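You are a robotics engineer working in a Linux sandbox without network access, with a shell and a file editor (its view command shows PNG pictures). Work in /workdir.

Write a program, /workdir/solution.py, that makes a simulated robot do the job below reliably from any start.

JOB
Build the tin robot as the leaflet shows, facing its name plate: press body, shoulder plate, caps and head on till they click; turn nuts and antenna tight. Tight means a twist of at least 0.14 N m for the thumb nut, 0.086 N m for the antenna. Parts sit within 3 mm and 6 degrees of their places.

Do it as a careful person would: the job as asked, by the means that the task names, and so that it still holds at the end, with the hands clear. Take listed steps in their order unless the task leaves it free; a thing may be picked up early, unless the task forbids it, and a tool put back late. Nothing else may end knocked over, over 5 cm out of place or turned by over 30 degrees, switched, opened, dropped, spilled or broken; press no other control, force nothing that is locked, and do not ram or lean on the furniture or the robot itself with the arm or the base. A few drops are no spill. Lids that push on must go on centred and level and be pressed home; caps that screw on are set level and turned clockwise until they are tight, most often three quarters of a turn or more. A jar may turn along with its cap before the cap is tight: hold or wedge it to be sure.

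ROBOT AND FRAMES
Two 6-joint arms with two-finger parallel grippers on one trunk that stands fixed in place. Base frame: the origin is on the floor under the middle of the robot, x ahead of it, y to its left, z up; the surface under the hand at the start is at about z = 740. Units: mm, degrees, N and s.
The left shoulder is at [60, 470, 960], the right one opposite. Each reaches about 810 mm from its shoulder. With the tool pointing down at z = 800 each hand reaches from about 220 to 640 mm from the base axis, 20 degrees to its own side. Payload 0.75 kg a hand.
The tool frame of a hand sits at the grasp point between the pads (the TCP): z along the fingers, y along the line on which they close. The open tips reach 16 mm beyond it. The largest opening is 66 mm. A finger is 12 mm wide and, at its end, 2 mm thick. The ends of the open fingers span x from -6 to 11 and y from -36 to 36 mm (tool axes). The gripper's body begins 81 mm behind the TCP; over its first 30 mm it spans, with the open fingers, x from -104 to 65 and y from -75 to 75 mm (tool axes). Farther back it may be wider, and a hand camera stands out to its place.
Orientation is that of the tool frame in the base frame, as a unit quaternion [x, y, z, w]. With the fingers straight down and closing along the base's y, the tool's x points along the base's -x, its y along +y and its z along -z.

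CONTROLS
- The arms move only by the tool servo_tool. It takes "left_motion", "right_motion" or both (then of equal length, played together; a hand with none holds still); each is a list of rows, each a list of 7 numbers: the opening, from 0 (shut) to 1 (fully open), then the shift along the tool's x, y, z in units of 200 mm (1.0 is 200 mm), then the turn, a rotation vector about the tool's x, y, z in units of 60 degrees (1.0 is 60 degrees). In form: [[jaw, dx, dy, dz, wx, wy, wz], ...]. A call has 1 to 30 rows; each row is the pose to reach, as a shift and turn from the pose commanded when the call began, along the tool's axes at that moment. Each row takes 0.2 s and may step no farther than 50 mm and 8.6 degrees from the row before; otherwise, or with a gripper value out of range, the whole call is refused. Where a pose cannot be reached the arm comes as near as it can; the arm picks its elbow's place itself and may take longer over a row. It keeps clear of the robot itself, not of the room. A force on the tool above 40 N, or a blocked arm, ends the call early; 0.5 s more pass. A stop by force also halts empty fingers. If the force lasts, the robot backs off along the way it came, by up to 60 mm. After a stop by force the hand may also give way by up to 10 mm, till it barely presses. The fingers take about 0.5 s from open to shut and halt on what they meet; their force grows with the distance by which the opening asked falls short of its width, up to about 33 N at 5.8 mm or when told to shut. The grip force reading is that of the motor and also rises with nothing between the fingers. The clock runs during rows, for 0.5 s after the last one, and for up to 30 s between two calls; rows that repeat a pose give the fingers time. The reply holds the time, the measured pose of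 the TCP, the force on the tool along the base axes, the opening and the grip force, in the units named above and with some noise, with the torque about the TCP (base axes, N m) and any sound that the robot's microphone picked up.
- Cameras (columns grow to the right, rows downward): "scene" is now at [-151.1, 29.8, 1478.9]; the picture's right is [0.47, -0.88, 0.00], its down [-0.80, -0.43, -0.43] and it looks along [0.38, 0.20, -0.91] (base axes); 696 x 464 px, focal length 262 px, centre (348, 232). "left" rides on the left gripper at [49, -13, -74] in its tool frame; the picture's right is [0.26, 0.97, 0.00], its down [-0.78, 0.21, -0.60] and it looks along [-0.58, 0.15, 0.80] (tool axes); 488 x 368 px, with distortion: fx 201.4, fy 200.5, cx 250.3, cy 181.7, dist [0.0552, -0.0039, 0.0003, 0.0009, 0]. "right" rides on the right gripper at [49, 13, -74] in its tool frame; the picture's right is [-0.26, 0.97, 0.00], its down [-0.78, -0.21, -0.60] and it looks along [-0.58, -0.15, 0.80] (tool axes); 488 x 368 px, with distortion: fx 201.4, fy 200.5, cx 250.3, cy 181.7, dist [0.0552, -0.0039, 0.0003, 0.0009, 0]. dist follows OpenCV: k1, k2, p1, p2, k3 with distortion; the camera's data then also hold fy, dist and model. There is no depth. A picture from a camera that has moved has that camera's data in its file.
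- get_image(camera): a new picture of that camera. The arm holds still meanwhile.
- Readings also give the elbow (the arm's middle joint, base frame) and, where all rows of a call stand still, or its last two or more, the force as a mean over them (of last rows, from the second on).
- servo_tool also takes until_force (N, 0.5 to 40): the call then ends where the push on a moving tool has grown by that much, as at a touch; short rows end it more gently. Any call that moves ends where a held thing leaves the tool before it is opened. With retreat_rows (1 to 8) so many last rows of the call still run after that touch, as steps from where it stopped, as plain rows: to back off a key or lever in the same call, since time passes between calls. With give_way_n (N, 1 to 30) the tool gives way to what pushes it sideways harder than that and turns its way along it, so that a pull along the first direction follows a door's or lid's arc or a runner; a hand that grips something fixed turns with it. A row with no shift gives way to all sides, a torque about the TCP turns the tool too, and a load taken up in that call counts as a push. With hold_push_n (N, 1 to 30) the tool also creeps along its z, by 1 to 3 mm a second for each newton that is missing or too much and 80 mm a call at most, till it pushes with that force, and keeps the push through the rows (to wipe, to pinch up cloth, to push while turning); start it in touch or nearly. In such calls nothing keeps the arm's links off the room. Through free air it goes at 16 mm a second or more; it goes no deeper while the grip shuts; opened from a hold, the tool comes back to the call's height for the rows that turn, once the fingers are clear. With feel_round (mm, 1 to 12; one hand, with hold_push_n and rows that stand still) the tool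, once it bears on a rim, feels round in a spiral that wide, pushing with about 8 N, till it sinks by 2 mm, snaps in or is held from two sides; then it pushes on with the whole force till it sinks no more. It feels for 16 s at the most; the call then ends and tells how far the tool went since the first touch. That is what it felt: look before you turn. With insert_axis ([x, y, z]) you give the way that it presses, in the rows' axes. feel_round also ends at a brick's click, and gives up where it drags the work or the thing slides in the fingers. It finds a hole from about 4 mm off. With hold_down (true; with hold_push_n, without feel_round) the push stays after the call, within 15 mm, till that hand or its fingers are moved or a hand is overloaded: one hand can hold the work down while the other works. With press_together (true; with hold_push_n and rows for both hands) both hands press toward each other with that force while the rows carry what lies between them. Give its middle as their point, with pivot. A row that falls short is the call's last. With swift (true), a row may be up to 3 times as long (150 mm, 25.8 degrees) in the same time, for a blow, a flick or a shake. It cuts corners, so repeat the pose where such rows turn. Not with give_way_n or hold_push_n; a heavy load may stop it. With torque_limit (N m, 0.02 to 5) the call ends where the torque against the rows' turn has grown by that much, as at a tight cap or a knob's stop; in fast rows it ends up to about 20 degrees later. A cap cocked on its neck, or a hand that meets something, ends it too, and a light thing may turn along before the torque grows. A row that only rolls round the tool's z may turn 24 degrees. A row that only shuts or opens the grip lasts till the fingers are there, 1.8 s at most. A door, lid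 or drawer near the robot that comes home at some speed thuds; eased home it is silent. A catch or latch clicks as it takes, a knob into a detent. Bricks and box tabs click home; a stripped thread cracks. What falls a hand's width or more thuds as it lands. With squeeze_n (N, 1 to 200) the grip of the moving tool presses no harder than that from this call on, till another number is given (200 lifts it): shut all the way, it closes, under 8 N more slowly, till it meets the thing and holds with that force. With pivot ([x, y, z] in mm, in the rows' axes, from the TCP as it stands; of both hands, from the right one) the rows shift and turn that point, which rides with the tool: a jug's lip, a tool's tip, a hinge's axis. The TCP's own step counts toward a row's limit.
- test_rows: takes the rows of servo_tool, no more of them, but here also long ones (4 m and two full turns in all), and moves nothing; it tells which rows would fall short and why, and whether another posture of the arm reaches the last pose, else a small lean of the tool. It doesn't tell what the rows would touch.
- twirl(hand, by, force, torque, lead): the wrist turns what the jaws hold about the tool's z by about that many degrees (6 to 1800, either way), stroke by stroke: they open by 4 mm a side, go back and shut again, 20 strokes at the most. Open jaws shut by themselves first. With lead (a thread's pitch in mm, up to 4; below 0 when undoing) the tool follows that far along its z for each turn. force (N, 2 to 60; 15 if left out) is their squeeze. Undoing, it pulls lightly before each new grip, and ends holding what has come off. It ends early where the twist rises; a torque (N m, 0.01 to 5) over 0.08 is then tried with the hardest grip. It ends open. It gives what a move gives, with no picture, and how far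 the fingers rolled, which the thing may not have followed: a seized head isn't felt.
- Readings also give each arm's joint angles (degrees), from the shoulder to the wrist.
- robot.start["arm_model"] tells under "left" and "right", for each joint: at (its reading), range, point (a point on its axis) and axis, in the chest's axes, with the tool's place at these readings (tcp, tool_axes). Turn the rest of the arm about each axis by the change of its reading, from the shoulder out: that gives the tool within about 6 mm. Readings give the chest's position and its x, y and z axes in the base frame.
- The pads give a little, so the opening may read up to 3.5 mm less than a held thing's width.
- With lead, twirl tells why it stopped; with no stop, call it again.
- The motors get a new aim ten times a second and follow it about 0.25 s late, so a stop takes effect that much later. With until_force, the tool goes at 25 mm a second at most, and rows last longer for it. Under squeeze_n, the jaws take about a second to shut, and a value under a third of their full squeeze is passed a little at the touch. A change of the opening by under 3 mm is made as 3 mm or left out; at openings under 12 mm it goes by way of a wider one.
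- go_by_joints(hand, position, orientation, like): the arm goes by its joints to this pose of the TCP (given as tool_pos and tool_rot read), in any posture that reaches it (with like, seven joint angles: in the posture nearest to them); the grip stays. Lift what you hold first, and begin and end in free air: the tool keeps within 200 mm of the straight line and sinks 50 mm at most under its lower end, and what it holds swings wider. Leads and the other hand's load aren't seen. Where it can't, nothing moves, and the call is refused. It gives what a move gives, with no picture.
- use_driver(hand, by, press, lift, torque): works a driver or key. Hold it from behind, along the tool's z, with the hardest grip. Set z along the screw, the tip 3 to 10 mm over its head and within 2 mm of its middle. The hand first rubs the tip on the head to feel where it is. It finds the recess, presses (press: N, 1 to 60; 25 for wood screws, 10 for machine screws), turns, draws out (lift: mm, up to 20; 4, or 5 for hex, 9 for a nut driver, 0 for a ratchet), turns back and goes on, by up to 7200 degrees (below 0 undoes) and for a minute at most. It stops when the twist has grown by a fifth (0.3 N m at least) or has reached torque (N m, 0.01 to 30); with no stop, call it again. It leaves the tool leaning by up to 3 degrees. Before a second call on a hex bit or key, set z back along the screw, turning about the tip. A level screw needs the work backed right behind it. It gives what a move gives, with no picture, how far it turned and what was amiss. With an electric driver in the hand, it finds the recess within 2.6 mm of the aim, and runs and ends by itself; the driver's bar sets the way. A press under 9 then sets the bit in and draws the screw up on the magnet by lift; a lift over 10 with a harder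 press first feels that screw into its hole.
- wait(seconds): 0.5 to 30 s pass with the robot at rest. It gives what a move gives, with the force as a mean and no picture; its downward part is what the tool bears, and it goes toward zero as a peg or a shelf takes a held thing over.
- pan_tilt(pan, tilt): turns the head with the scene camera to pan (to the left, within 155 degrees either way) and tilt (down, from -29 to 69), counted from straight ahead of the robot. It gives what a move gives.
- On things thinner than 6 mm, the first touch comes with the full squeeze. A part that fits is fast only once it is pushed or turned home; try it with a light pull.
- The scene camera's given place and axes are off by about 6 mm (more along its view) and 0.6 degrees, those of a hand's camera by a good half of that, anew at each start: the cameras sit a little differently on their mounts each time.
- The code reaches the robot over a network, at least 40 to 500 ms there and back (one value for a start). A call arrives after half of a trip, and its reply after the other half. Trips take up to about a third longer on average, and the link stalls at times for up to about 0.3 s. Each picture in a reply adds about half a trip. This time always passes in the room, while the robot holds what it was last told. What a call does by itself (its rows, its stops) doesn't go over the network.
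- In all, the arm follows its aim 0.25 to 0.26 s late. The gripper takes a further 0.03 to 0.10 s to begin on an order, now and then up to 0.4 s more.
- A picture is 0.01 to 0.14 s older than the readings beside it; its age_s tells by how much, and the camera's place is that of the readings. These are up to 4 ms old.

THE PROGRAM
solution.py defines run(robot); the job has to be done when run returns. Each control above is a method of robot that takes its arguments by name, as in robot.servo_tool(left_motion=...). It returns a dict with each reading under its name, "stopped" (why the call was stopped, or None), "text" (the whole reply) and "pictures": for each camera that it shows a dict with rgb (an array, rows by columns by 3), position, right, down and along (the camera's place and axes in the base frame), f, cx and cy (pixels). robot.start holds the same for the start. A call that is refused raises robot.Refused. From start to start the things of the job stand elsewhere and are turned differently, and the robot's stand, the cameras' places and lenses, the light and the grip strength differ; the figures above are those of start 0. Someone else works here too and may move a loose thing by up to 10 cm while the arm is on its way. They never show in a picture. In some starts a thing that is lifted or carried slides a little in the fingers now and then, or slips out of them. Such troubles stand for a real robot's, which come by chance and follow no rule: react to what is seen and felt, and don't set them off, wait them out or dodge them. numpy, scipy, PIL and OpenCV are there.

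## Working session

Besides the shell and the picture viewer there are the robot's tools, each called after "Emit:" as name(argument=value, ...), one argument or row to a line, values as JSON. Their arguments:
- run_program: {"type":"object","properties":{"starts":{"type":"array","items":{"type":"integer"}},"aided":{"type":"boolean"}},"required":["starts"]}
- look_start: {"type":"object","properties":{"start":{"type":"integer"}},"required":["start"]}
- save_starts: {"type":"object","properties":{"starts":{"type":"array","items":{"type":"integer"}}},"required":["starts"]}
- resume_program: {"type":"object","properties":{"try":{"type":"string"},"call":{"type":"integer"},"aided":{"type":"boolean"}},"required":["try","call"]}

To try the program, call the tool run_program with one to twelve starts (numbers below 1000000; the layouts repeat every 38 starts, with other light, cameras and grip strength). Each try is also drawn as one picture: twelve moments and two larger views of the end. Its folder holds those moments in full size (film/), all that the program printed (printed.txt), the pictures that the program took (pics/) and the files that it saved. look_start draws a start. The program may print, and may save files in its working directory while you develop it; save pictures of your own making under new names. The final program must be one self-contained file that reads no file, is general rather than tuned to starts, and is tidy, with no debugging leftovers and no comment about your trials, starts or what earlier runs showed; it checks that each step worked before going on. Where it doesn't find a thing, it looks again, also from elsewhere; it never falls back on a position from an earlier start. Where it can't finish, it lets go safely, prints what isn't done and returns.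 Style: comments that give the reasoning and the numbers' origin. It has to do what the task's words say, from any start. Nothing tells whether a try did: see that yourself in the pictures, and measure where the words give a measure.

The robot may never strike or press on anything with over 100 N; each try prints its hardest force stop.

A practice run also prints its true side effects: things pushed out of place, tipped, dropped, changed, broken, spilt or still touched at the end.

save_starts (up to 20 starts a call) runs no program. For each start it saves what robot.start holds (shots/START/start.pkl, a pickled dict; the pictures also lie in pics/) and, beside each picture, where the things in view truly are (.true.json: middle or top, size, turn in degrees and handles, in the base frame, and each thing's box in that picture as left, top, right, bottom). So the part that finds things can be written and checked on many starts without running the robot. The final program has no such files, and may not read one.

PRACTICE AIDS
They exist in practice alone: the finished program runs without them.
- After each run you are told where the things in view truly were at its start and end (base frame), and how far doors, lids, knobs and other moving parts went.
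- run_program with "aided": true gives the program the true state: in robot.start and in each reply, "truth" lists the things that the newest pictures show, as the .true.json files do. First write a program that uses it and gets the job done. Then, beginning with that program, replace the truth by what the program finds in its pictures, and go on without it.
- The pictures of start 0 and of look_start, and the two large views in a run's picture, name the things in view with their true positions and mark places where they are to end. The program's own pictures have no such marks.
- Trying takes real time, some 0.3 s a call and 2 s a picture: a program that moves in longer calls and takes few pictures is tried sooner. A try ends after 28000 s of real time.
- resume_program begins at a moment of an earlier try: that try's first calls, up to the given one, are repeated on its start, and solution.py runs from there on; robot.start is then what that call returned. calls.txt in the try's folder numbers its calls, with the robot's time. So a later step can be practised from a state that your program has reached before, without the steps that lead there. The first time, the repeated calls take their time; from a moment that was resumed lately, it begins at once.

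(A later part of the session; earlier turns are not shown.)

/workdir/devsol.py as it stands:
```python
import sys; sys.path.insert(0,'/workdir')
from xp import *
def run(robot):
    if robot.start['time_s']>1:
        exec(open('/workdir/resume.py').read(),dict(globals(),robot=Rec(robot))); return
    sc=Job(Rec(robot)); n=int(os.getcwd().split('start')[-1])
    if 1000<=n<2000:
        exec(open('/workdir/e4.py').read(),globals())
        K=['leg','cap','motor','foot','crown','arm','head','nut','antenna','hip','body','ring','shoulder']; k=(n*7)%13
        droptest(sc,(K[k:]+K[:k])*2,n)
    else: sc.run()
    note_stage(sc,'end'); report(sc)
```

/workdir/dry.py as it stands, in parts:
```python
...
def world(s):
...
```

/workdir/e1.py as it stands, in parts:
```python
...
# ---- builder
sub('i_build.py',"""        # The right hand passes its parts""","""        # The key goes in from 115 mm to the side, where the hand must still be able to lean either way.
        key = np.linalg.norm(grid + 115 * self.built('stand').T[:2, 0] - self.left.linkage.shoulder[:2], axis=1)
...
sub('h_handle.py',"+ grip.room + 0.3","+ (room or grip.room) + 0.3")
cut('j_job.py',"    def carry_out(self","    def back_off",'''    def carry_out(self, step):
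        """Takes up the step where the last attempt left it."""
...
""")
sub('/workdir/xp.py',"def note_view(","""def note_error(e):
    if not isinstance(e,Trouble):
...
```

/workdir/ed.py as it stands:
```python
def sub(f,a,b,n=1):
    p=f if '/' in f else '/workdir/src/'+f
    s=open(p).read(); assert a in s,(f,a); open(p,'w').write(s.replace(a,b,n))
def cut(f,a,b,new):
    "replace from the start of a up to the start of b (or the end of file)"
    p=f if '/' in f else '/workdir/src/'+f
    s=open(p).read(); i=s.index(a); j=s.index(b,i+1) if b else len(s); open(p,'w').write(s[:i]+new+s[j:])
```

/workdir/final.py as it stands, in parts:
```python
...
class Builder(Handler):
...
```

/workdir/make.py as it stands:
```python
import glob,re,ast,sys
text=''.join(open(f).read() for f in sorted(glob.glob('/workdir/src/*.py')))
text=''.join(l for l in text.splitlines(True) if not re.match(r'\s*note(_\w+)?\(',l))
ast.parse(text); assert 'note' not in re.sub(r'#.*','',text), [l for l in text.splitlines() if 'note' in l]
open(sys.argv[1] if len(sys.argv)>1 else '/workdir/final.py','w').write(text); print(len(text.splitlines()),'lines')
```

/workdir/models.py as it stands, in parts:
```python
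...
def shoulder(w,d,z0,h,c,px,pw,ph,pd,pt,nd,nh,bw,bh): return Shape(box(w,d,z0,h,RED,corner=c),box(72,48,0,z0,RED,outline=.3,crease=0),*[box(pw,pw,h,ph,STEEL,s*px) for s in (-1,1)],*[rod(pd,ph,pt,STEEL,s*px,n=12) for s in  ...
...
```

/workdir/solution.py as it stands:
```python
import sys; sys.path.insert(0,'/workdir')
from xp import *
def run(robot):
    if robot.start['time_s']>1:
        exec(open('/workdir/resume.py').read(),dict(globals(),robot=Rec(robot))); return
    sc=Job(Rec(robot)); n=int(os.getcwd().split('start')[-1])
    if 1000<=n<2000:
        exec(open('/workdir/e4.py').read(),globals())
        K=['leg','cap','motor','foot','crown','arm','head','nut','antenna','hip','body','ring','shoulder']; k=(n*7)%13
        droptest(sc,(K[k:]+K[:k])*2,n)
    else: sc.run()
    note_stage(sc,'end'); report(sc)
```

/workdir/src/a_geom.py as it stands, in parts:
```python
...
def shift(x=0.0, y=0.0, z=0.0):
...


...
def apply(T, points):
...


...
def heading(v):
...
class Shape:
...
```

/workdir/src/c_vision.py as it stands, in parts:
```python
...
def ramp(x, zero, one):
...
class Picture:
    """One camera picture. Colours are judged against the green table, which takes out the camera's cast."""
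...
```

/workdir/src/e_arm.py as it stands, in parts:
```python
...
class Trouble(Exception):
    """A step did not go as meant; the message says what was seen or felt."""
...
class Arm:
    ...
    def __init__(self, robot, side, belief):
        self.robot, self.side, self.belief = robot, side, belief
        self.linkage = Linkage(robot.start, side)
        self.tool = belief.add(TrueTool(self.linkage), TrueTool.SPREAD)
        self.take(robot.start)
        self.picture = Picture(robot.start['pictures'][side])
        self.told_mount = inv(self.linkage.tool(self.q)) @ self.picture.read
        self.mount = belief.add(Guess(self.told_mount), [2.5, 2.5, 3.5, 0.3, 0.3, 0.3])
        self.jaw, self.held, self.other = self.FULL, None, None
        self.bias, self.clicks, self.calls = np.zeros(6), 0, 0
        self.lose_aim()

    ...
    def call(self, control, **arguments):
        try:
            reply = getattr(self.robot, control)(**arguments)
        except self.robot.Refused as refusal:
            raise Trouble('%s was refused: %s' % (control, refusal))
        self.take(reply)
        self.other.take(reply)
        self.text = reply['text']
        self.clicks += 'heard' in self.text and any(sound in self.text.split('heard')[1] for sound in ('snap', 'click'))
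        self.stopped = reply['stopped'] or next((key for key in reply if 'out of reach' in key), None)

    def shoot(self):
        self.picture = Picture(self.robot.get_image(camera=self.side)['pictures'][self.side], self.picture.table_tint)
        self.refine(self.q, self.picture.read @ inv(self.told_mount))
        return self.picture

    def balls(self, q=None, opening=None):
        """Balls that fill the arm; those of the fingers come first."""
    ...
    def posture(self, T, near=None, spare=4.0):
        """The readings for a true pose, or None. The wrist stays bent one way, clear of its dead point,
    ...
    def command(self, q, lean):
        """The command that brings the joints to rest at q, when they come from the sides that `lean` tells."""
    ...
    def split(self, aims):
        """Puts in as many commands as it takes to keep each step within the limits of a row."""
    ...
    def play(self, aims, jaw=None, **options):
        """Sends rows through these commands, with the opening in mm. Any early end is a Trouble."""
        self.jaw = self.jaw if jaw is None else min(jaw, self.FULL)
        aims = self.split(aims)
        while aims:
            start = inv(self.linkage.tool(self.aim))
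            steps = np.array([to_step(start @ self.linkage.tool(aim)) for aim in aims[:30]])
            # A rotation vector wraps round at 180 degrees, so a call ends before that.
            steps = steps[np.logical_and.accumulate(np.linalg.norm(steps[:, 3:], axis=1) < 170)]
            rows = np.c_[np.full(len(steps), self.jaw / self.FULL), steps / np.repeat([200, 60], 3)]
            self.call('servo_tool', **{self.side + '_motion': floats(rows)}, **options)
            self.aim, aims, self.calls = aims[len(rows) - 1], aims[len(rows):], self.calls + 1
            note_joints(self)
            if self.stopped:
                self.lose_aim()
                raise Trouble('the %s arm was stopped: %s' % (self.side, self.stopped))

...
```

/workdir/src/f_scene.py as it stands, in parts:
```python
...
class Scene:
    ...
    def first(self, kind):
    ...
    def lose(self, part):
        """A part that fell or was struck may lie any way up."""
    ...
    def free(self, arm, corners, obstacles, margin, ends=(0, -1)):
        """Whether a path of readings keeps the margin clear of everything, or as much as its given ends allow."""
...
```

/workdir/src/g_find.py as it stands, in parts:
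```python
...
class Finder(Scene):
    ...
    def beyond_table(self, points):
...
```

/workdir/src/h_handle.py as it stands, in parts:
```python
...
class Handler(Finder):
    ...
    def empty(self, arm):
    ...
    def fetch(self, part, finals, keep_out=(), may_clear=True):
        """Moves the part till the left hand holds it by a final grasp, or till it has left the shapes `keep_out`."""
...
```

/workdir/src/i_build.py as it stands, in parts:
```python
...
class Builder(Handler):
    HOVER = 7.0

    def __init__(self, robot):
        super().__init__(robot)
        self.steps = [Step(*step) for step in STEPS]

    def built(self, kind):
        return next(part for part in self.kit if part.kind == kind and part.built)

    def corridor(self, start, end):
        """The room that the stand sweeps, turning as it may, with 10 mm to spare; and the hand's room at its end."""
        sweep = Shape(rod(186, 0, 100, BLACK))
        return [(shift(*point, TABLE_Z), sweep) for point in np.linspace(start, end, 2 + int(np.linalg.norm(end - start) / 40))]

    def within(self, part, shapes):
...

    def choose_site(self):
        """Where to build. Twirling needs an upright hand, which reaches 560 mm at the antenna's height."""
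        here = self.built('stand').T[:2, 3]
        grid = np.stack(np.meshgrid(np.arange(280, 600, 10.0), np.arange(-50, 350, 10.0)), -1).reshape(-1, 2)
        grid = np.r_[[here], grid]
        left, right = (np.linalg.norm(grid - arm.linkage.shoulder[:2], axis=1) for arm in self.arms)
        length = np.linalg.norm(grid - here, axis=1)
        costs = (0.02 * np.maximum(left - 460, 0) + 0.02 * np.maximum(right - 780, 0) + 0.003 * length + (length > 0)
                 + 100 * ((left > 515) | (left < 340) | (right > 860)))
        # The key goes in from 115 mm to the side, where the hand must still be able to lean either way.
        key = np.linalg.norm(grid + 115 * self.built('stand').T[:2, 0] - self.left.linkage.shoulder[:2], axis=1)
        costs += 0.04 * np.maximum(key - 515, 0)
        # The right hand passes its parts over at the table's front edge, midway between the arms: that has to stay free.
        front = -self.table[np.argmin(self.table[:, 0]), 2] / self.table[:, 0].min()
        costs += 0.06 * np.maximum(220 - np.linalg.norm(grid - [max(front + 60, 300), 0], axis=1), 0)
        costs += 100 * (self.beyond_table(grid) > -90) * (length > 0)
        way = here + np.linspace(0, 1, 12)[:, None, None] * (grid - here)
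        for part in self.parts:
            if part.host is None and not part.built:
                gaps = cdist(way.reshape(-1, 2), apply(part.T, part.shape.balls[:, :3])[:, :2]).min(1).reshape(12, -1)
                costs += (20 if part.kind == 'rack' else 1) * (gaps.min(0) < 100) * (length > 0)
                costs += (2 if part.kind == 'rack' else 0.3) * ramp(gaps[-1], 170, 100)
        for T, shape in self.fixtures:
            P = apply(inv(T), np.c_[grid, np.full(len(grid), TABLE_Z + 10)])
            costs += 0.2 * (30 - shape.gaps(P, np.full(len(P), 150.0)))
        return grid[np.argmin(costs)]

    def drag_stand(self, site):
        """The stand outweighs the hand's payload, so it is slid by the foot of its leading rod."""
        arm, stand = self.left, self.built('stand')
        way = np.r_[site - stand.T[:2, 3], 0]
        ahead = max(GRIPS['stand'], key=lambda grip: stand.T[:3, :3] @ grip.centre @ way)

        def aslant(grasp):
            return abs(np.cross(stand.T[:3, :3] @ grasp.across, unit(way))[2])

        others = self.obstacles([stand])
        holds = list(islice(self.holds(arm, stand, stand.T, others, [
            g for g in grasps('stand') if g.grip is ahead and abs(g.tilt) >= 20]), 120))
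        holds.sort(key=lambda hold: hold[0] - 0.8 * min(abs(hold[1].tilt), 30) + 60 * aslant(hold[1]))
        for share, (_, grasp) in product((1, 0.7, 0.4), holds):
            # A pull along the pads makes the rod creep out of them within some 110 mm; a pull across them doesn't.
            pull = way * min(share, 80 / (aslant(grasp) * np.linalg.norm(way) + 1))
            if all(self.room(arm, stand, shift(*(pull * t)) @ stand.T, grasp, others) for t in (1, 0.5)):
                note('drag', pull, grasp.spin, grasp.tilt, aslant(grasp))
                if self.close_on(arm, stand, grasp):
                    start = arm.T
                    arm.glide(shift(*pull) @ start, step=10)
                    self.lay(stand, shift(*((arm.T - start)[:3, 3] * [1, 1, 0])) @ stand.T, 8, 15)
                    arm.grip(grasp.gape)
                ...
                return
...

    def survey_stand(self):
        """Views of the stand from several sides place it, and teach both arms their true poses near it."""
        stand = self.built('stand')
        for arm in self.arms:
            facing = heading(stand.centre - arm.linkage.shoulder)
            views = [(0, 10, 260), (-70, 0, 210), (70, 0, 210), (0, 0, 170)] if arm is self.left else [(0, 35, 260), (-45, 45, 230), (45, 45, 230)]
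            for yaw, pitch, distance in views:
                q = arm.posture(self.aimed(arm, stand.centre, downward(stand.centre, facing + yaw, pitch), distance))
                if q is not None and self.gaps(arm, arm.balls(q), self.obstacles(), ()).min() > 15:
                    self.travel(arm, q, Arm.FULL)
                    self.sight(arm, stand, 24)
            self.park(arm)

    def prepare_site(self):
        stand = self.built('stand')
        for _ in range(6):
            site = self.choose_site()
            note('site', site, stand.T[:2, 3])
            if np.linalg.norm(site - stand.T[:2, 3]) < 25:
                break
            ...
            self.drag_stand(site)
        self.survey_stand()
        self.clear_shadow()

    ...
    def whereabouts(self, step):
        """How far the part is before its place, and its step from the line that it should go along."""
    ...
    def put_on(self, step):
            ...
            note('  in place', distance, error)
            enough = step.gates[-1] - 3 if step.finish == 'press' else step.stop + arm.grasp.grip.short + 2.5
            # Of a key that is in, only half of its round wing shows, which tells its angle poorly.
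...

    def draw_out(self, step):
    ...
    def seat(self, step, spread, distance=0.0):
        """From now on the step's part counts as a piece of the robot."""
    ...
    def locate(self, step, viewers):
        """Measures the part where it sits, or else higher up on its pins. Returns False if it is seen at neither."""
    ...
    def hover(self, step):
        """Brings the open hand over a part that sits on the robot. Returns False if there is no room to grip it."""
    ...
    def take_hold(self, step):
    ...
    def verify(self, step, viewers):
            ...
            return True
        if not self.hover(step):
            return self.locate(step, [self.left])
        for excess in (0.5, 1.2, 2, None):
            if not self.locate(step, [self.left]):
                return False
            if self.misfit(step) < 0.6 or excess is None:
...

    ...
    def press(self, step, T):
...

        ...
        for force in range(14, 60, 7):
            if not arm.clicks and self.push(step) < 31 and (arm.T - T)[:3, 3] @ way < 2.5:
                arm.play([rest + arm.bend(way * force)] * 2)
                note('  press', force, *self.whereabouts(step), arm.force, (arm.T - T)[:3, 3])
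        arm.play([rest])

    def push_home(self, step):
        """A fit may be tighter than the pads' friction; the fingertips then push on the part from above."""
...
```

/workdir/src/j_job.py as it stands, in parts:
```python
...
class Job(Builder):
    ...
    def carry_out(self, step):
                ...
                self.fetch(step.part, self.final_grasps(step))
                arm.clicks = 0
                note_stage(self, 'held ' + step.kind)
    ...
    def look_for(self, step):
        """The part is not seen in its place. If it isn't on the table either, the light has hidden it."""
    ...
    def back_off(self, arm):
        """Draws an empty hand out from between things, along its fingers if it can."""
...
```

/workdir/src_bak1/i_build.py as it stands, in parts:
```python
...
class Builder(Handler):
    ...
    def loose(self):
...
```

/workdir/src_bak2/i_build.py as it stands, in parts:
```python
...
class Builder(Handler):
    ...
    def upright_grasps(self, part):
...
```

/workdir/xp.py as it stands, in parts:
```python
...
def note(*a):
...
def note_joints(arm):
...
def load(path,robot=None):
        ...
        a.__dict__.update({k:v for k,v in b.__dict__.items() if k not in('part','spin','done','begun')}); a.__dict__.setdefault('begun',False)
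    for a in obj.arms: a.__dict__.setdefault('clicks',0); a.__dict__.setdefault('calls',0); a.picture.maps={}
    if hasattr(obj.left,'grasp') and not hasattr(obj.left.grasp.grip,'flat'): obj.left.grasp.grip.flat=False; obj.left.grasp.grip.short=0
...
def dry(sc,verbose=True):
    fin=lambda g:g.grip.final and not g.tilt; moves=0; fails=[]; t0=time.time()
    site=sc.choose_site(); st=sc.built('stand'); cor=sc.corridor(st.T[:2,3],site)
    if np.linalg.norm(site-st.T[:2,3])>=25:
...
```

```bash
cd /workdir && python - <<'E'
from ed import *
sub('i_build.py',"""                note('  press', force, *self.whereabouts(step), arm.force, (arm.T - T)[:3, 3])
        arm.play([rest])
""","""                note('  press', force, *self.whereabouts(step), arm.force, (arm.T - T)[:3, 3])
        T = shift(*way * max((arm.T - T)[:3, 3] @ way, 0)) @ T
        arm.play([arm.command(arm.posture(T, None, 0.5), arm.lean)])
""")
sub('e_arm.py',"""        self.text = reply['text']
        self.clicks += 'heard' in self.text and any(sound in self.text.split('heard')[1] for sound in ('snap', 'click'))
""","""        self.listen(reply)
""")
sub('e_arm.py',"""    def shoot(self):
        self.picture = Picture(self.robot.get_image(camera=self.side)['pictures'][self.side], self.picture.table_tint)
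""","""    def listen(self, reply):
        sounds = reply['text'].partition('heard')[2]
        if 'snap' in sounds or 'click' in sounds:
            self.clicked = self.other.clicked = True

    def shoot(self):
        reply = self.robot.get_image(camera=self.side)
        self.listen(reply)
        self.picture = Picture(reply['pictures'][self.side], self.picture.table_tint)
""")
sub('e_arm.py',"self.bias, self.clicks, self.calls = np.zeros(6), 0, 0","self.bias, self.clicked, self.calls = np.zeros(6), False, 0")
sub('i_build.py',"arm.clicks","arm.clicked",9)
sub('j_job.py',"arm.clicks = 0","arm.clicked = False")
sub('j_job.py',"arm.clicks","arm.clicked",9)
sub('i_build.py',"""            enough = step.gates[-1] - 3 if""","""            if step.finish == 'press' and arm.clicked:
                return viewers
            enough = step.gates[-1] - 3 if""")
sub('j_job.py',"""            if not self.hover(step):
                raise Trouble('the left hand can not get at the %s again' % step.kind)
            self.locate(step, [arm])
            self.take_hold(step)
""","""            if not (self.hover(step) and self.locate(step, [arm])):
                self.look_for(step)
                if not self.hover(step):
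                    raise Trouble('the left hand can not get at the %s again' % step.kind)
            self.take_hold(step)
""")
cut('j_job.py',"""        for arm in self.arms:
            part = arm.held
            if part and self.empty(arm):""","""        for arm in self.arms:
            if arm.held and (thorough""","""        for arm in self.arms:
            part, feeding = arm.held, False
            if part and step and part is step.part and self.built('stand').guess:
                distance, error = self.whereabouts(step)
                feeding = distance < step.gates[0] + self.HOVER + 3 and np.linalg.norm(error[:3]) < 15
            if part and self.empty(arm):
                # What left the fingers over its pins has most likely slid down them; that is checked later.
                if feeding:
                    self.seat(step, [0.7, 0.7, 1.5, 0.7, 0.7, 2.5], step.stop * (step.finish == 'screw'))
                else:
                    self.lose(part)
            if not arm.held:
                self.back_off(arm)
            elif feeding:
                self.draw_out(step)
""")
# 3. the way round the rack
cut('i_build.py',"    def choose_site(self","    def drag_stand(self",'''    def rack_gap(self, *corners):
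        """How near the stand comes to the rack on ways through these points; sliding swings its corners by a third as far."""
        stand, rack = self.built('stand'), self.first('rack')
        corners = np.broadcast_arrays(stand.T[:2, 3], *corners)
        way = np.concatenate([np.linspace(a, b, 12) for a, b in zip(corners, corners[1:])])
        if not rack.guess:
            return np.full(way.shape[1], 99.0)
        slid = np.linalg.norm(np.diff(way, axis=0, prepend=way[:1]), axis=2).cumsum(0)
        edge = apply(rack.T, list(product(np.linspace(-75, 75, 9), (-22, 22), [0])))[:, :2]
        seen = np.abs((edge - way[:, :, None]) @ stand.T[:2, :2])
        square = np.linalg.norm(np.maximum(seen - stand.shape.high[:2], 0), axis=3).min(2)
        return np.maximum(square - slid / 3, np.linalg.norm(seen, axis=3).min(2) - self.SWEEP)[1:].min(0)

    def choose_site(self):
        """Where to build, and where to slide the stand next; the rack has to stay, so the way may lead round it.

        Twirling needs an upright hand, which reaches 560 mm at the antenna's height."""
        here = self.built('stand').T[:2, 3]
        grid = np.stack(np.meshgrid(np.arange(280, 600, 10.0), np.arange(-50, 350, 10.0)), -1).reshape(-1, 2)
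        grid = np.r_[[here], grid[self.beyond_table(grid) < -90]]
        left, right = (np.linalg.norm(grid - arm.linkage.shoulder[:2], axis=1) for arm in self.arms)
        length = np.linalg.norm(grid - here, axis=1)
        costs = (0.02 * np.maximum(left - 460, 0) + 0.02 * np.maximum(right - 780, 0) + 0.003 * length + (length > 0)
                 + 100 * ((left > 515) | (left < 340) | (right > 860)) + 2 * (self.rack_gap(grid) < 5) * (length > 0))
        # The key goes in from 115 mm to the side, where the hand must still be able to lean either way.
        key = np.linalg.norm(grid + 115 * self.built('stand').T[:2, 0] - self.left.linkage.shoulder[:2], axis=1)
        costs += 0.04 * np.maximum(key - 515, 0)
        # The right hand passes its parts over at the table's front edge, midway between the arms: that has to stay free.
        front = -self.table[np.argmin(self.table[:, 0]), 2] / self.table[:, 0].min()
        costs += 0.06 * np.maximum(220 - np.linalg.norm(grid - [max(front + 60, 300), 0], axis=1), 0)
        way = np.linspace(np.broadcast_to(here, grid.shape), grid, 12)
        for part in self.parts:
            if part.host is None and not part.built:
                gaps = cdist(way.reshape(-1, 2), apply(part.T, part.shape.balls[:, :3])[:, :2]).min(1).reshape(12, -1)
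                if part.kind == 'rack':
                    costs += 2 * ramp(gaps[-1], 170, 100) + 30 * ramp(gaps[-1], 110, 80) * (length > 0)
                else:
                    costs += 0.3 * ramp(gaps[-1], 170, 100) + (gaps.min(0) < 100) * (length > 0)
        hemmed = np.zeros(len(grid))
        for T, shape in self.fixtures:
            P = apply(inv(T), np.c_[grid, np.full(len(grid), TABLE_Z + 10)])
            hemmed += 0.2 * (30 - shape.gaps(P, np.full(len(P), 150.0)))
        site = grid[np.argmin(costs + hemmed)]
        if self.rack_gap([site])[0] > 5:
            return site, site
        costs = (0.003 * (length + np.linalg.norm(grid - site, axis=1)) + 0.1 * np.maximum(15 - self.rack_gap(grid, site), 0)
                 + 0.02 * np.maximum(left - 620, 0) + 0.1 * hemmed + 100 * (length < 40))
        return site, grid[np.argmin(costs)]

''')
sub('i_build.py',"""    HOVER = 7.0
""","""    HOVER = 7.0     # A part is lined up this far before its first gate.
    SWEEP = 93.0    # Half the stand's diagonal, with 12 mm to spare.
""")
sub('i_build.py',"""        \"\"\"The room that the stand sweeps, turning as it may, with 10 mm to spare; and the hand's room at its end.\"\"\"
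        sweep = Shape(rod(186, 0, 100, BLACK))
""","""        \"\"\"The room that the stand sweeps, turning as it may.\"\"\"
        sweep = Shape(rod(2 * self.SWEEP, 0, 100, BLACK))
""")
cut('i_build.py',"        for _ in range(6):\n            site = self.choose_site()","        self.survey_stand()","""        for _ in range(9):
            site, stop = self.choose_site()
            note('site', site, stop, stand.T[:2, 3], heading(stand.T[:3, 0]))
            if np.linalg.norm(site - stand.T[:2, 3]) < 25:
                break
            corridor = self.corridor(stand.T[:2, 3], stop) + self.corridor(stop, site)
            for part in self.loose():
                if self.within(part, corridor):
                    self.fetch(part, self.upright_grasps(part), corridor)
            self.drag_stand(stop)
""")
sub('/workdir/xp.py',"a.__dict__.setdefault('clicks',0)","a.__dict__.setdefault('clicked',False)")
sub('/workdir/dry.py',"site=sc.choose_site()","site=sc.choose_site()[0]")
E
grep -n "\.text" src/*.py xp.py; cat dev.py; cat > t8.py <<'E'
from dry import *
for s in range(38):
    sc=world(s); st=sc.first('stand'); rk=sc.first('rack')
    if not st.guess: print(s,'no stand'); continue
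    site,stop=sc.choose_site(); h=st.T[:2,3]
    print(s,'stand',h.round(),int(heading(st.T[:3,0])),'rack',rk.T[:2,3].round() if rk.guess else None,int(heading(rk.T[:3,0])),'site',site.round(),'via' if (site!=stop).any() else '',stop.round() if (site!=stop).any() else '','gap %.0f'%sc.rack_gap([stop],site)[0],'len %.0f'%np.linalg.norm(site-h))
E
python t8.py
```

```text
xp.py:11:    T,ax,pt=arm.linkage.frames(arm.q); M=np.array(eval(re.search(arm.side+r'_ft_torque: (\[.*?\])',arm.text).group(1)))
import glob as _g, pickle, sys, os, time, json
for _f in sorted(_g.glob('/workdir/src/*.py')): exec(compile(open(_f).read(),_f,'exec'))
from mont import mont
np.set_printoptions(linewidth=200,suppress=True,precision=2)
def overlay(sightings,scale=3,crop=True,pad=12,size=None,flip=True):
    pic=sightings[0].picture
    im=cv2.resize(np.clip(pic.rgb[:,:,::-1],0,255).astype(np.uint8),None,fx=scale,fy=scale,interpolation=cv2.INTER_CUBIC)
    act=lay_out(sightings,2.0); pts=[]
    for s in act:
        s.find_edges(3); s.pull(.9)
        for uv,sh in zip(s.uv,s.shares):
            p=(uv+.5)*scale-.5; pts.append(p)
            cv2.circle(im,(int(p[0]*16),int(p[1]*16)),12,(0,255,0) if sh>.4 else (255,0,255),-1,cv2.LINE_AA,4)
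    if crop and pts:
        pts=np.array(pts); lo=pts.min(0); hi=pts.max(0); c=(lo+hi)/2; h=int(max(hi-lo)/2+pad*scale)
        im=cv2.getRectSubPix(im,(2*h,2*h),(round(c[0])-.5,round(c[1])-.5))
    if size: im=cv2.resize(im,(size,int(size*im.shape[0]/im.shape[1])),interpolation=cv2.INTER_AREA if im.shape[1]>size else cv2.INTER_CUBIC)
    return cv2.rotate(im,cv2.ROTATE_180) if flip else im
NAME={'robot stand':'stand','robot foot':'foot','robot leg':'leg','hip plate':'hip','spring motor':'motor','chest panel':'panel','winding key':'key','robot arm':'arm','neck ring':'ring','crown disc':'crown','thumb nut':'nut','robot body':'body','shoulder plate':'shoulder','robot head':'head','shoulder cap':'cap','antenna':'antenna'}
def truth_pose(t):
    n=NAME[t['name']]; T=shift(*t['centre'])@turn(Z,t['yaw'])@turn(X,t['tilt'])@shift(*-SHAPES[n].centre)
    if n not in('panel','key') and t['foot_top_z'][0]<742:
        T[2,3]+=740-(apply(T,SHAPES[n].vertices)[:,2].min() if t['tilt']>45 else T[2,3])
    return n,T
0 stand [496. 127.] 48 rack [580. 411.] -86 site [450. 200.]   gap 82 len 86
1 stand [489. 116.] -176 rack [648. 303.] -80 site [450. 190.]   gap 95 len 84
2 stand [475.  29.] -94 rack [610. 212.] -81 site [360. 220.]   gap 77 len 223
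3 stand [559.  45.] -38 rack [609. 293.] -71 site [380. 240.]   gap 64 len 265
4 stand [473.  48.] 88 rack [635. 362.] -83 site [370. 190.]   gap 166 len 175
5 stand [554.  -3.] -86 rack [555. 322.] -57 site [420. 200.]   gap 64 len 243
6 stand [497.  39.] -13 rack [505. 283.] -90 site [360. 200.]   gap 5 len 211
7 stand [494.  29.] -94 rack [642. 329.] -96 site [420. 210.]   gap 102 len 196
8 stand [440.  47.] -177 rack [544. 337.] -92 site [460. 150.]   gap 34 len 105
9 stand [424.  59.] -25 rack [549. 268.] -88 site [380. 250.]   gap 39 len 196
10 stand [459. -52.] -90 rack [570. 230.] -97 site [370. 210.]   gap 50 len 277
11 stand [514. 200.] -89 rack [601. 422.] -75 site [410. 210.]   gap 87 len 104
12 stand [420. -56.] -54 rack [608. 297.] -80 site [370. 210.]   gap 134 len 271
13 stand [455. -45.] 90 rack [560. 252.] -81 site [370. 210.]   gap 66 len 269
14 stand [557. -43.] 89 rack [470. 242.] -76 site [360. 150.] via [370. 100.] gap 14 len 276
15 stand [537.  31.] 9 rack [529. 189.] -87 site [360. 210.] via [430.   0.] gap 18 len 252
16 stand [514.   8.] 3 rack [493. 222.] -91 site [360. 290.] via [360.  70.] gap 16 len 321
17 stand [414.   0.] 156 rack [498. 331.] -87 site [450. 150.]   gap 16 len 154
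18 stand [561.  66.] -82 rack [603. 256.] -90 site [360. 220.]   gap 11 len 253
19 stand [464. 100.] -89 rack [595. 274.] -93 site [400. 200.]   gap 61 len 119
20 stand [520. 102.] -173 rack [560. 348.] -90 site [390. 200.]   gap 54 len 163
21 stand [514. 200.] -89 rack [641. 352.] -93 site [430. 190.]   gap 58 len 85
22 stand [471.  55.] -20 rack [550. 251.] -90 site [360. 220.]   gap 22 len 199
23 stand [342.  64.] -100 rack [575. 320.] -91 site [360. 230.]   gap 99 len 167
24 stand [437. -43.] -84 rack [464. 223.] -74 site [350. 140.]   gap 11 len 203
25 stand [414. -50.] -89 rack [495. 221.] -84 site [360. 220.]   gap 9 len 275
26 stand [557.  -1.] 178 rack [600. 301.] -90 site [380. 200.]   gap 73 len 268
27 stand [349. 154.] -139 rack [571. 367.] -91 site [360. 220.]   gap 107 len 67
28 stand [483.  19.] 126 rack [538. 231.] -95 site [360. 220.]   gap 5 len 236
29 stand [464. 150.] -89 rack [582. 425.] -119 site [400. 200.]   gap 118 len 81
30 stand [553.  38.] 92 rack [597. 221.] -87 site [360. 180.]   gap 8 len 240
31 stand [474.  35.] -89 rack [591. 298.] -84 site [410. 190.]   gap 72 len 168
32 stand [418. 217.] 178 rack [541. 295.] -98 site [418. 217.]   gap 25 len 0
33 stand [509. 145.] -3 rack [477. 401.] -101 site [420. 190.]   gap 55 len 100
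34 stand [512.  15.] 105 rack [608. 279.] -85 site [430. 170.]   gap 66 len 175
35 stand [464. 150.] -89 rack [507. 443.] -90 site [360. 220.]   gap 99 len 125
36 stand [462. 215.] 61 rack [584. 299.] -81 site [462. 215.]   gap 33 len 0
37 stand [461. 229.] -163 rack [460. 426.] -85 site [461. 229.]   gap 62 len 0
```

```bash
cd /workdir && python - <<'E'
from ed import *
sub('e_arm.py',"            note_joints(self)\n","")
E
(python dry.py $(seq 0 18) > /tmp/d1.txt & python dry.py $(seq 19 37) > /tmp/d2.txt; wait); cat /tmp/d1.txt /tmp/d2.txt | cut -c1-170
```

```text
0 st 48 key r530 a-76 fin77 hold68 [(0, 0), (0, -6)] all100 | panel r518 a-84 fin44 hold42 [(0, 0), (0, -6)] all83
1 st -176 key r626 a-62 fin80 hold6 [(-20, -6), (-20, 6)] all21 | panel r595 a-68 fin52 hold28 [(0, 0), (0, -6)] all49
2 st -94 key r626 a-53 fin78 hold7 [(-20, -6), (-20, 6)] all32 | panel r586 a-59 fin54 hold27 [(0, 0), (0, -6)] all48
3 st -38 key r597 a-50 fin38 hold16 [(0, -6), (-10, 0)] all53 | panel r553 a-56 fin33 hold17 [(0, 0), (0, -6)] all53
4 st 88 key r596 a-70 fin80 hold24 [(0, -6), (0, 6)] all51 | panel r575 a-76 fin52 hold33 [(0, 0), (0, -6)] all54
5 st -86 key r543 a-38 fin50 hold42 [(0, 0), (0, -6)] all66 | panel r487 a-43 fin50 hold41 [(0, 0), (0, -6)] all62
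6 st -13 key r497 a-64 fin68 hold60 [(0, 0), (0, -6)] all100 | panel r469 a-72 fin54 hold42 [(0, 0), (0, -6)] all70
7 st -94 key r603 a-79 fin62 hold22 [(0, -6), (0, 6)] all34 | panel r594 a-86 fin50 hold20 [(0, 0), (0, -6)] all22
8 st -177 key r511 a-73 fin78 hold50 [(0, 0), (0, -6)] all74 | panel r495 a-81 fin42 hold36 [(0, 0), (0, -6)] all78
9 st -25 key r544 a-62 fin41 hold27 [(0, 0), (0, -6)] all73 | panel r514 a-69 fin51 hold39 [(0, 0), (0, -6)] all69
10 st -90 key r575 a-68 fin76 hold37 [(0, 0), (0, -6)] all61 | panel r552 a-75 fin54 hold40 [(0, 0), (0, -6)] all63
11 st -89 key r555 a-66 fin62 hold50 [(0, 0), (0, -6)] all78 | panel r531 a-73 fin52 hold43 [(0, 0), (0, -6)] all69
12 st -54 key r591 a-60 fin59 hold25 [(0, -6), (0, 6)] all50 | panel r558 a-66 fin54 hold38 [(0, 0), (0, -6)] all59
13 st 90 key r564 a-54 fin80 hold38 [(0, 0), (0, -6)] all62 | panel r525 a-61 fin52 hold41 [(0, 0), (0, -6)] all62
14 st 89 key r492 a-43 fin80 hold63 [(0, 0), (0, -6)] all87 | panel r442 a-50 fin51 hold46 [(0, 0), (0, -6)] all84
15 st 9 key r565 a-53 fin80 hold36 [(0, 0), (0, -6)] all60 | panel r525 a-60 fin52 hold39 [(0, 0), (0, -6)] all60
16 st 3 key r516 a-58 fin80 hold63 [(0, 0), (0, -6)] all90 | panel r481 a-65 fin54 hold21 [(0, 0), (0, -6)] all51
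17 st 156 key r471 a-66 fin80 hold42 [(0, 0), (0, -6)] all67 | panel r447 a-74 fin45 hold33 [(0, 0), (0, -6)] all75
18 st -82 key r596 a-65 fin80 hold23 [(0, -6), (0, 6)] all48 | panel r570 a-72 fin54 hold35 [(0, 0), (0, -6)] all56
19 st -89 key r580 a-70 fin62 hold34 [(0, 0), (0, -6)] all58 | panel r560 a-77 fin52 hold37 [(0, 0), (0, -6)] all59
20 st -173 key r523 a-72 fin80 hold51 [(0, 0), (0, -6)] all59 | panel r506 a-80 fin54 hold30 [(0, 0), (0, -6)] all55
21 st -89 key r598 a-79 fin50 hold26 [(0, -6), (0, 6)] all41 | panel r589 a-86 fin49 hold24 [(0, 0), (0, -6)] all28
22 st -20 key r551 a-62 fin68 hold48 [(0, 0), (0, -6)] all72 | panel r522 a-69 fin54 hold43 [(0, 0), (0, -6)] all69
23 st -100 key r546 a-71 fin78 hold61 [(0, 0), (0, -6)] all85 | panel r527 a-79 fin54 hold42 [(0, 0), (0, -6)] all75
24 st -84 key r498 a-40 fin50 hold40 [(0, 0), (0, -6)] all69 | panel r445 a-46 fin54 hold42 [(0, 0), (0, -6)] all75
25 st -89 key r521 a-51 fin78 hold55 [(0, 0), (0, -6)] all79 | panel r479 a-58 fin54 hold42 [(0, 0), (0, -6)] all74
26 st 178 key r577 a-69 fin80 hold37 [(0, 0), (0, -6)] all62 | panel r555 a-76 fin54 hold38 [(0, 0), (0, -6)] all61
27 st -139 key r528 a-76 fin74 hold68 [(0, 0), (0, -6)] all101 | panel r515 a-84 fin48 hold42 [(0, 0), (0, -6)] all84
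28 st 126 key r548 a-65 fin80 hold48 [(0, 0), (0, -6)] all72 | panel r521 a-72 fin54 hold43 [(0, 0), (0, -6)] all70
29 st -89 key r510 a-110 fin62 hold62 [(0, 0), (0, -6)] all108 | panel r541 a-118 fin52 hold42 [(0, 0), (0, -6)] all63
30 st 92 key r608 a-59 fin80 hold15 [(-10, -6), (-10, 6)] all40 | panel r574 a-66 fin54 hold35 [(0, 0), (0, -6)] all56
31 st -89 key r572 a-63 fin53 hold36 [(0, 0), (0, -6)] all60 | panel r543 a-70 fin50 hold42 [(0, 0), (0, -6)] all63
32 st 178 key r519 a-75 fin80 hold21 [(0, -6), (0, 6)] all45 | panel r505 a-83 fin54 hold39 [(0, 0), (0, -6)] all63
33 st -3 key r422 a-87 fin48 hold41 [(0, 0), (0, -6)] all71 | panel r426 a-97 fin52 hold43 [(0, 0), (0, -6)] all81
34 st 105 key r595 a-63 fin80 hold25 [(0, -6), (0, 6)] all49 | panel r565 a-69 fin47 hold30 [(0, 0), (0, -6)] all56
35 st -89 key r451 a-83 fin78 hold72 [(0, 0), (0, -6)] all138 | panel r448 a-92 fin54 hold42 [(0, 0), (0, -6)] all84
36 st 61 key r566 a-60 fin72 hold26 [(0, 0), (-10, 0)] all50 | panel r534 a-67 fin44 hold38 [(0, 0), (0, -6)] all59
37 st -163 key r410 a-74 fin80 hold40 [(0, 0), (0, -6)] all64 | panel r397 a-84 fin50 hold43 [(0, 0), (0, -6)] all72
```

```bash
cd /workdir && python - <<'E'
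from ed import *
sub('/workdir/devsol.py',"    else: sc.run()\n","""    else:
        if 2000<=n<3000:
            old=Builder.press
            Builder.press=lambda s,step,T: None if s.left.held else old(s,step,T)
        sc.run()
""")
E
cp devsol.py solution.py; python -c "
import xp" && python make.py && python -m pyflakes final.py 2>/dev/null | head; python -c "print([n%38 for n in (2010,1003,1005,14)])"
```

```text
2810 lines
[34, 15, 17, 14]
```

Emit:
run_program(
  starts=[2010,14,1003,1005],
  aided=true,
)

```text
start 2010: the program ran to its end; ended at 2640 s after 1214 calls; force stops 0; side effects: none; picture: runs/060_start2010/film.png
truly, at the start (base frame, mm): robot stand middle [512.0, 15.0, 790.0], turned 106.0 degrees; robot foot middle [294.0, -22.0, 748.0], turned -124.0 degrees; robot leg middle [395.0, 56.0, 763.0], turned 69.0 degrees; robot foot middle [423.0, 431.0, 748.0], turned 78.0 degrees; robot leg middle [586.0, 148.0, 763.0], turned 146.0 degrees; hip plate middle [322.0, 186.0, 745.0], turned 15.0 degrees; spring motor middle [369.0, 362.0, 757.0], turned -103.0 degrees; chest panel middle [605.0, 318.0, 761.0], turned -85.0 degrees; winding key middle [611.0, 244.0, 763.0], turned -85.0 degrees; robot arm middle [439.0, -165.0, 748.0], turned -90.0 degrees; robot arm middle [292.0, -237.0, 748.0], turned 19.0 degrees; neck ring middle [536.0, -229.0, 745.0], turned 143.0 degrees; crown disc middle [255.0, -339.0, 745.0], turned 60.0 degrees; thumb nut middle [372.0, 263.0, 747.0], turned -170.0 degrees; thumb nut middle [326.0, 261.0, 747.0], turned -122.0 degrees; robot body middle [468.0, 188.0, 768.0], turned -77.0 degrees
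truly, at the end (base frame, mm): robot stand middle [415.0, 166.0, 790.0], turned 91.0 degrees; robot foot middle [419.0, 187.0, 764.0], turned 91.0 degrees; robot leg middle [409.0, 143.0, 795.0], turned 20.0 degrees; robot foot middle [420.0, 143.0, 764.0], turned 91.0 degrees; hip plate middle [409.0, 165.0, 823.0], turned -89.0 degrees; robot arm middle [443.0, 115.0, 909.0], turned 91.0 degrees; robot arm middle [441.0, 217.0, 909.0], turned 91.0 degrees; neck ring middle [409.0, 165.0, 906.0], turned 149.0 degrees; crown disc middle [255.0, -339.0, 745.0], turned 60.0 degrees; robot body middle [409.0, 165.0, 859.0], turned 91.0 degrees; shoulder plate middle [409.0, 165.0, 907.0], turned 91.0 degrees; shoulder cap middle [410.0, 114.0, 925.0], turned 173.0 degrees; shoulder cap middle [408.0, 216.0, 925.0], turned -64.0 degrees; robot head middle [352.0, 42.0, 762.0], turned -39.0 degrees; antenna middle [322.0, -138.0, 747.0], turned -71.0 degrees; slotted parts holder middle [608.0, 278.0, 753.0], turned -84.0 degrees
Trouble: the head is not seen in the fingers.
Trouble: a straight move is out of reach of the left arm.
Trouble: the head is not where it was.
Trouble: the head was not found.
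Trouble: the head was not found.
Trouble: the head was not found.
Trouble: the head was not found.
Giving up, as it failed 7 times over. Not done: head, crown, antenna.

start 14: the program ran to its end; ended at 476 s after 279 calls; force stops 0; side effects: none; picture: runs/060_start14/film.png
truly, at the start (base frame, mm): robot stand middle [557.0, -43.0, 790.0], turned 90.0 degrees; robot foot middle [361.0, 42.0, 748.0], turned -75.0 degrees; robot leg middle [413.0, -169.0, 763.0], turned 115.0 degrees; robot foot middle [628.0, 134.0, 748.0], turned -148.0 degrees; robot leg middle [305.0, 186.0, 763.0], turned -43.0 degrees; hip plate middle [362.0, 451.0, 745.0], turned -50.0 degrees; spring motor middle [621.0, 245.0, 757.0], turned -41.0 degrees; chest panel middle [460.0, 280.0, 761.0], turned -76.0 degrees; winding key middle [478.0, 208.0, 763.0], turned -76.0 degrees; robot arm middle [380.0, -502.0, 748.0], turned 128.0 degrees; robot arm middle [499.0, -454.0, 748.0], turned -20.0 degrees; neck ring middle [552.0, -278.0, 745.0], turned 110.0 degrees; crown disc middle [354.0, -95.0, 745.0], turned -11.0 degrees; thumb nut middle [373.0, -11.0, 747.0], turned -140.0 degrees; thumb nut middle [541.0, 146.0, 747.0], turned 20.0 degrees; robot body middle [495.0, 476.0, 768.0], turned 157.0 degrees
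truly, at the end (base frame, mm): robot stand middle [355.0, 139.0, 790.0], turned 114.0 degrees; robot foot middle [534.0, 324.0, 748.0], turned -21.0 degrees; robot leg middle [413.0, -169.0, 763.0], turned 115.0 degrees; robot foot middle [628.0, 134.0, 748.0], turned -148.0 degrees; robot leg middle [340.0, 310.0, 763.0], turned -23.0 degrees; hip plate middle [362.0, 451.0, 745.0], turned -50.0 degrees; spring motor middle [621.0, 245.0, 757.0], turned -41.0 degrees; chest panel middle [460.0, 280.0, 761.0], turned -76.0 degrees; winding key middle [478.0, 208.0, 763.0], turned -76.0 degrees; robot arm middle [380.0, -502.0, 748.0], turned 128.0 degrees; robot arm middle [499.0, -454.0, 748.0], turned -20.0 degrees; neck ring middle [552.0, -278.0, 745.0], turned 110.0 degrees; crown disc middle [354.0, -95.0, 745.0], turned -11.0 degrees; thumb nut middle [399.0, 341.0, 747.0], turned -102.0 degrees; thumb nut middle [541.0, 146.0, 747.0], turned 20.0 degrees; robot body middle [495.0, 476.0, 768.0], turned 157.0 degrees
Trouble: no hand can get at the head.
Trouble: no hand can get at the head.
Trouble: no hand can get at the head.
Trouble: no hand can get at the head.
Trouble: no hand can get at the head.
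Trouble: no hand can get at the head.
Trouble: no hand can get at the head.
Giving up, as it failed 7 times over. Not done: foot, foot, leg, leg, hip, nut, nut, body, motor, key, panel, shoulder, arm, arm, cap, cap, ring, head, crown, antenna.

start 1003: the program ran to its end; ended at 2688 s after 1477 calls; force stops 0; side effects: none; picture: runs/060_start1003/film.png
truly, at the start (base frame, mm): robot stand middle [537.0, 31.0, 790.0], turned 10.0 degrees; robot foot middle [383.0, 148.0, 748.0], turned -103.0 degrees; robot leg middle [620.0, 189.0, 763.0], turned 90.0 degrees; robot foot middle [405.0, 450.0, 748.0], turned 166.0 degrees; robot leg middle [603.0, 257.0, 763.0], turned -163.0 degrees; hip plate middle [399.0, 347.0, 745.0], turned 51.0 degrees; spring motor middle [404.0, 228.0, 757.0], turned 111.0 degrees; chest panel middle [527.0, 228.0, 761.0], turned -88.0 degrees; winding key middle [530.0, 154.0, 763.0], turned -88.0 degrees; robot arm middle [627.0, -286.0, 748.0], turned 88.0 degrees; robot arm middle [472.0, -366.0, 748.0], turned -22.0 degrees; neck ring middle [540.0, -76.0, 745.0], turned -113.0 degrees; crown disc middle [313.0, -349.0, 745.0], turned 18.0 degrees; thumb nut middle [673.0, -135.0, 747.0], turned 35.0 degrees; thumb nut middle [460.0, 480.0, 747.0], turned -78.0 degrees; robot body middle [384.0, -8.0, 768.0], turned 166.0 degrees
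truly, at the end (base frame, mm): 
Trouble: not found.
Trouble: not found.
Trouble: not found.
Trouble: no hand can get at the leg.
Trouble: no hand can get at the leg.
Trouble: no hand can get at the leg.
Trouble: the fingers met something on the way to the crown.
Trouble: the fingers met something on the way to the crown.
Trouble: the crown is not where it was.

start 1005: the program crashed; ended at 475 s after 251 calls; force stops 0; side effects: none; picture: runs/060_start1005/film.png
truly, at the start (base frame, mm): robot stand middle [414.0, 0.0, 790.0], turned 157.0 degrees; robot foot middle [386.0, 345.0, 748.0], turned -143.0 degrees; robot leg middle [200.0, 277.0, 763.0], turned -170.0 degrees; robot foot middle [393.0, 477.0, 748.0], turned 23.0 degrees; robot leg middle [395.0, 141.0, 763.0], turned 83.0 degrees; hip plate middle [265.0, 349.0, 745.0], turned 100.0 degrees; spring motor middle [327.0, 198.0, 757.0], turned 157.0 degrees; chest panel middle [496.0, 370.0, 761.0], turned -88.0 degrees; winding key middle [499.0, 296.0, 763.0], turned -88.0 degrees; robot arm middle [318.0, -293.0, 748.0], turned -16.0 degrees; robot arm middle [413.0, -238.0, 748.0], turned 169.0 degrees; neck ring middle [278.0, 112.0, 745.0], turned -173.0 degrees; crown disc middle [251.0, -72.0, 745.0], turned -42.0 degrees; thumb nut middle [327.0, -105.0, 747.0], turned 130.0 degrees; thumb nut middle [442.0, 158.0, 747.0], turned -129.0 degrees; robot body middle [587.0, 360.0, 768.0], turned -96.0 degrees
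truly, at the end (base frame, mm): robot stand middle [357.0, 179.0, 790.0], turned 99.0 degrees; robot foot middle [386.0, 345.0, 748.0], turned -143.0 degrees; robot leg middle [200.0, 277.0, 763.0], turned -170.0 degrees; robot foot middle [393.0, 477.0, 748.0], turned 23.0 degrees; robot leg middle [246.0, 50.0, 763.0], turned 62.0 degrees; hip plate middle [265.0, 349.0, 745.0], turned 100.0 degrees; spring motor middle [247.0, 167.0, 757.0], turned 180.0 degrees; chest panel middle [496.0, 370.0, 761.0], turned -88.0 degrees; winding key middle [499.0, 296.0, 763.0], turned -88.0 degrees; robot arm middle [318.0, -293.0, 748.0], turned -16.0 degrees; robot arm middle [413.0, -238.0, 748.0], turned 169.0 degrees; neck ring middle [278.0, 112.0, 745.0], turned -173.0 degrees; crown disc middle [251.0, -72.0, 745.0], turned -42.0 degrees; thumb nut middle [327.0, -105.0, 747.0], turned 130.0 degrees; thumb nut middle [426.0, 392.0, 747.0], turned -89.0 degrees; robot body middle [587.0, 360.0, 768.0], turned -96.0 degrees
Trouble: no hand can get at the body.
Trouble: no hand can get at the body.
Trouble: no hand can get at the body.
Trouble: no hand can get at the body.
Trouble: no hand can get at the body.
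Trouble: no hand can get at the body.
Trouble: no hand can get at the body.
Traceback (most recent call last):
  File "solution.py", line 10, in run
    droptest(sc,(K[k:]+K[:k])*2,n)
    ~~~~~~~~^^^^^^^^^^^^^^^^^^^^^^
  File "<string>", line 4, in droptest
  File "/workdir/src/j_job.py", line 140, in attempt
    raise Trouble('it failed %d times over' % self.TRIES)
dev.Trouble: it failed 7 times over
```

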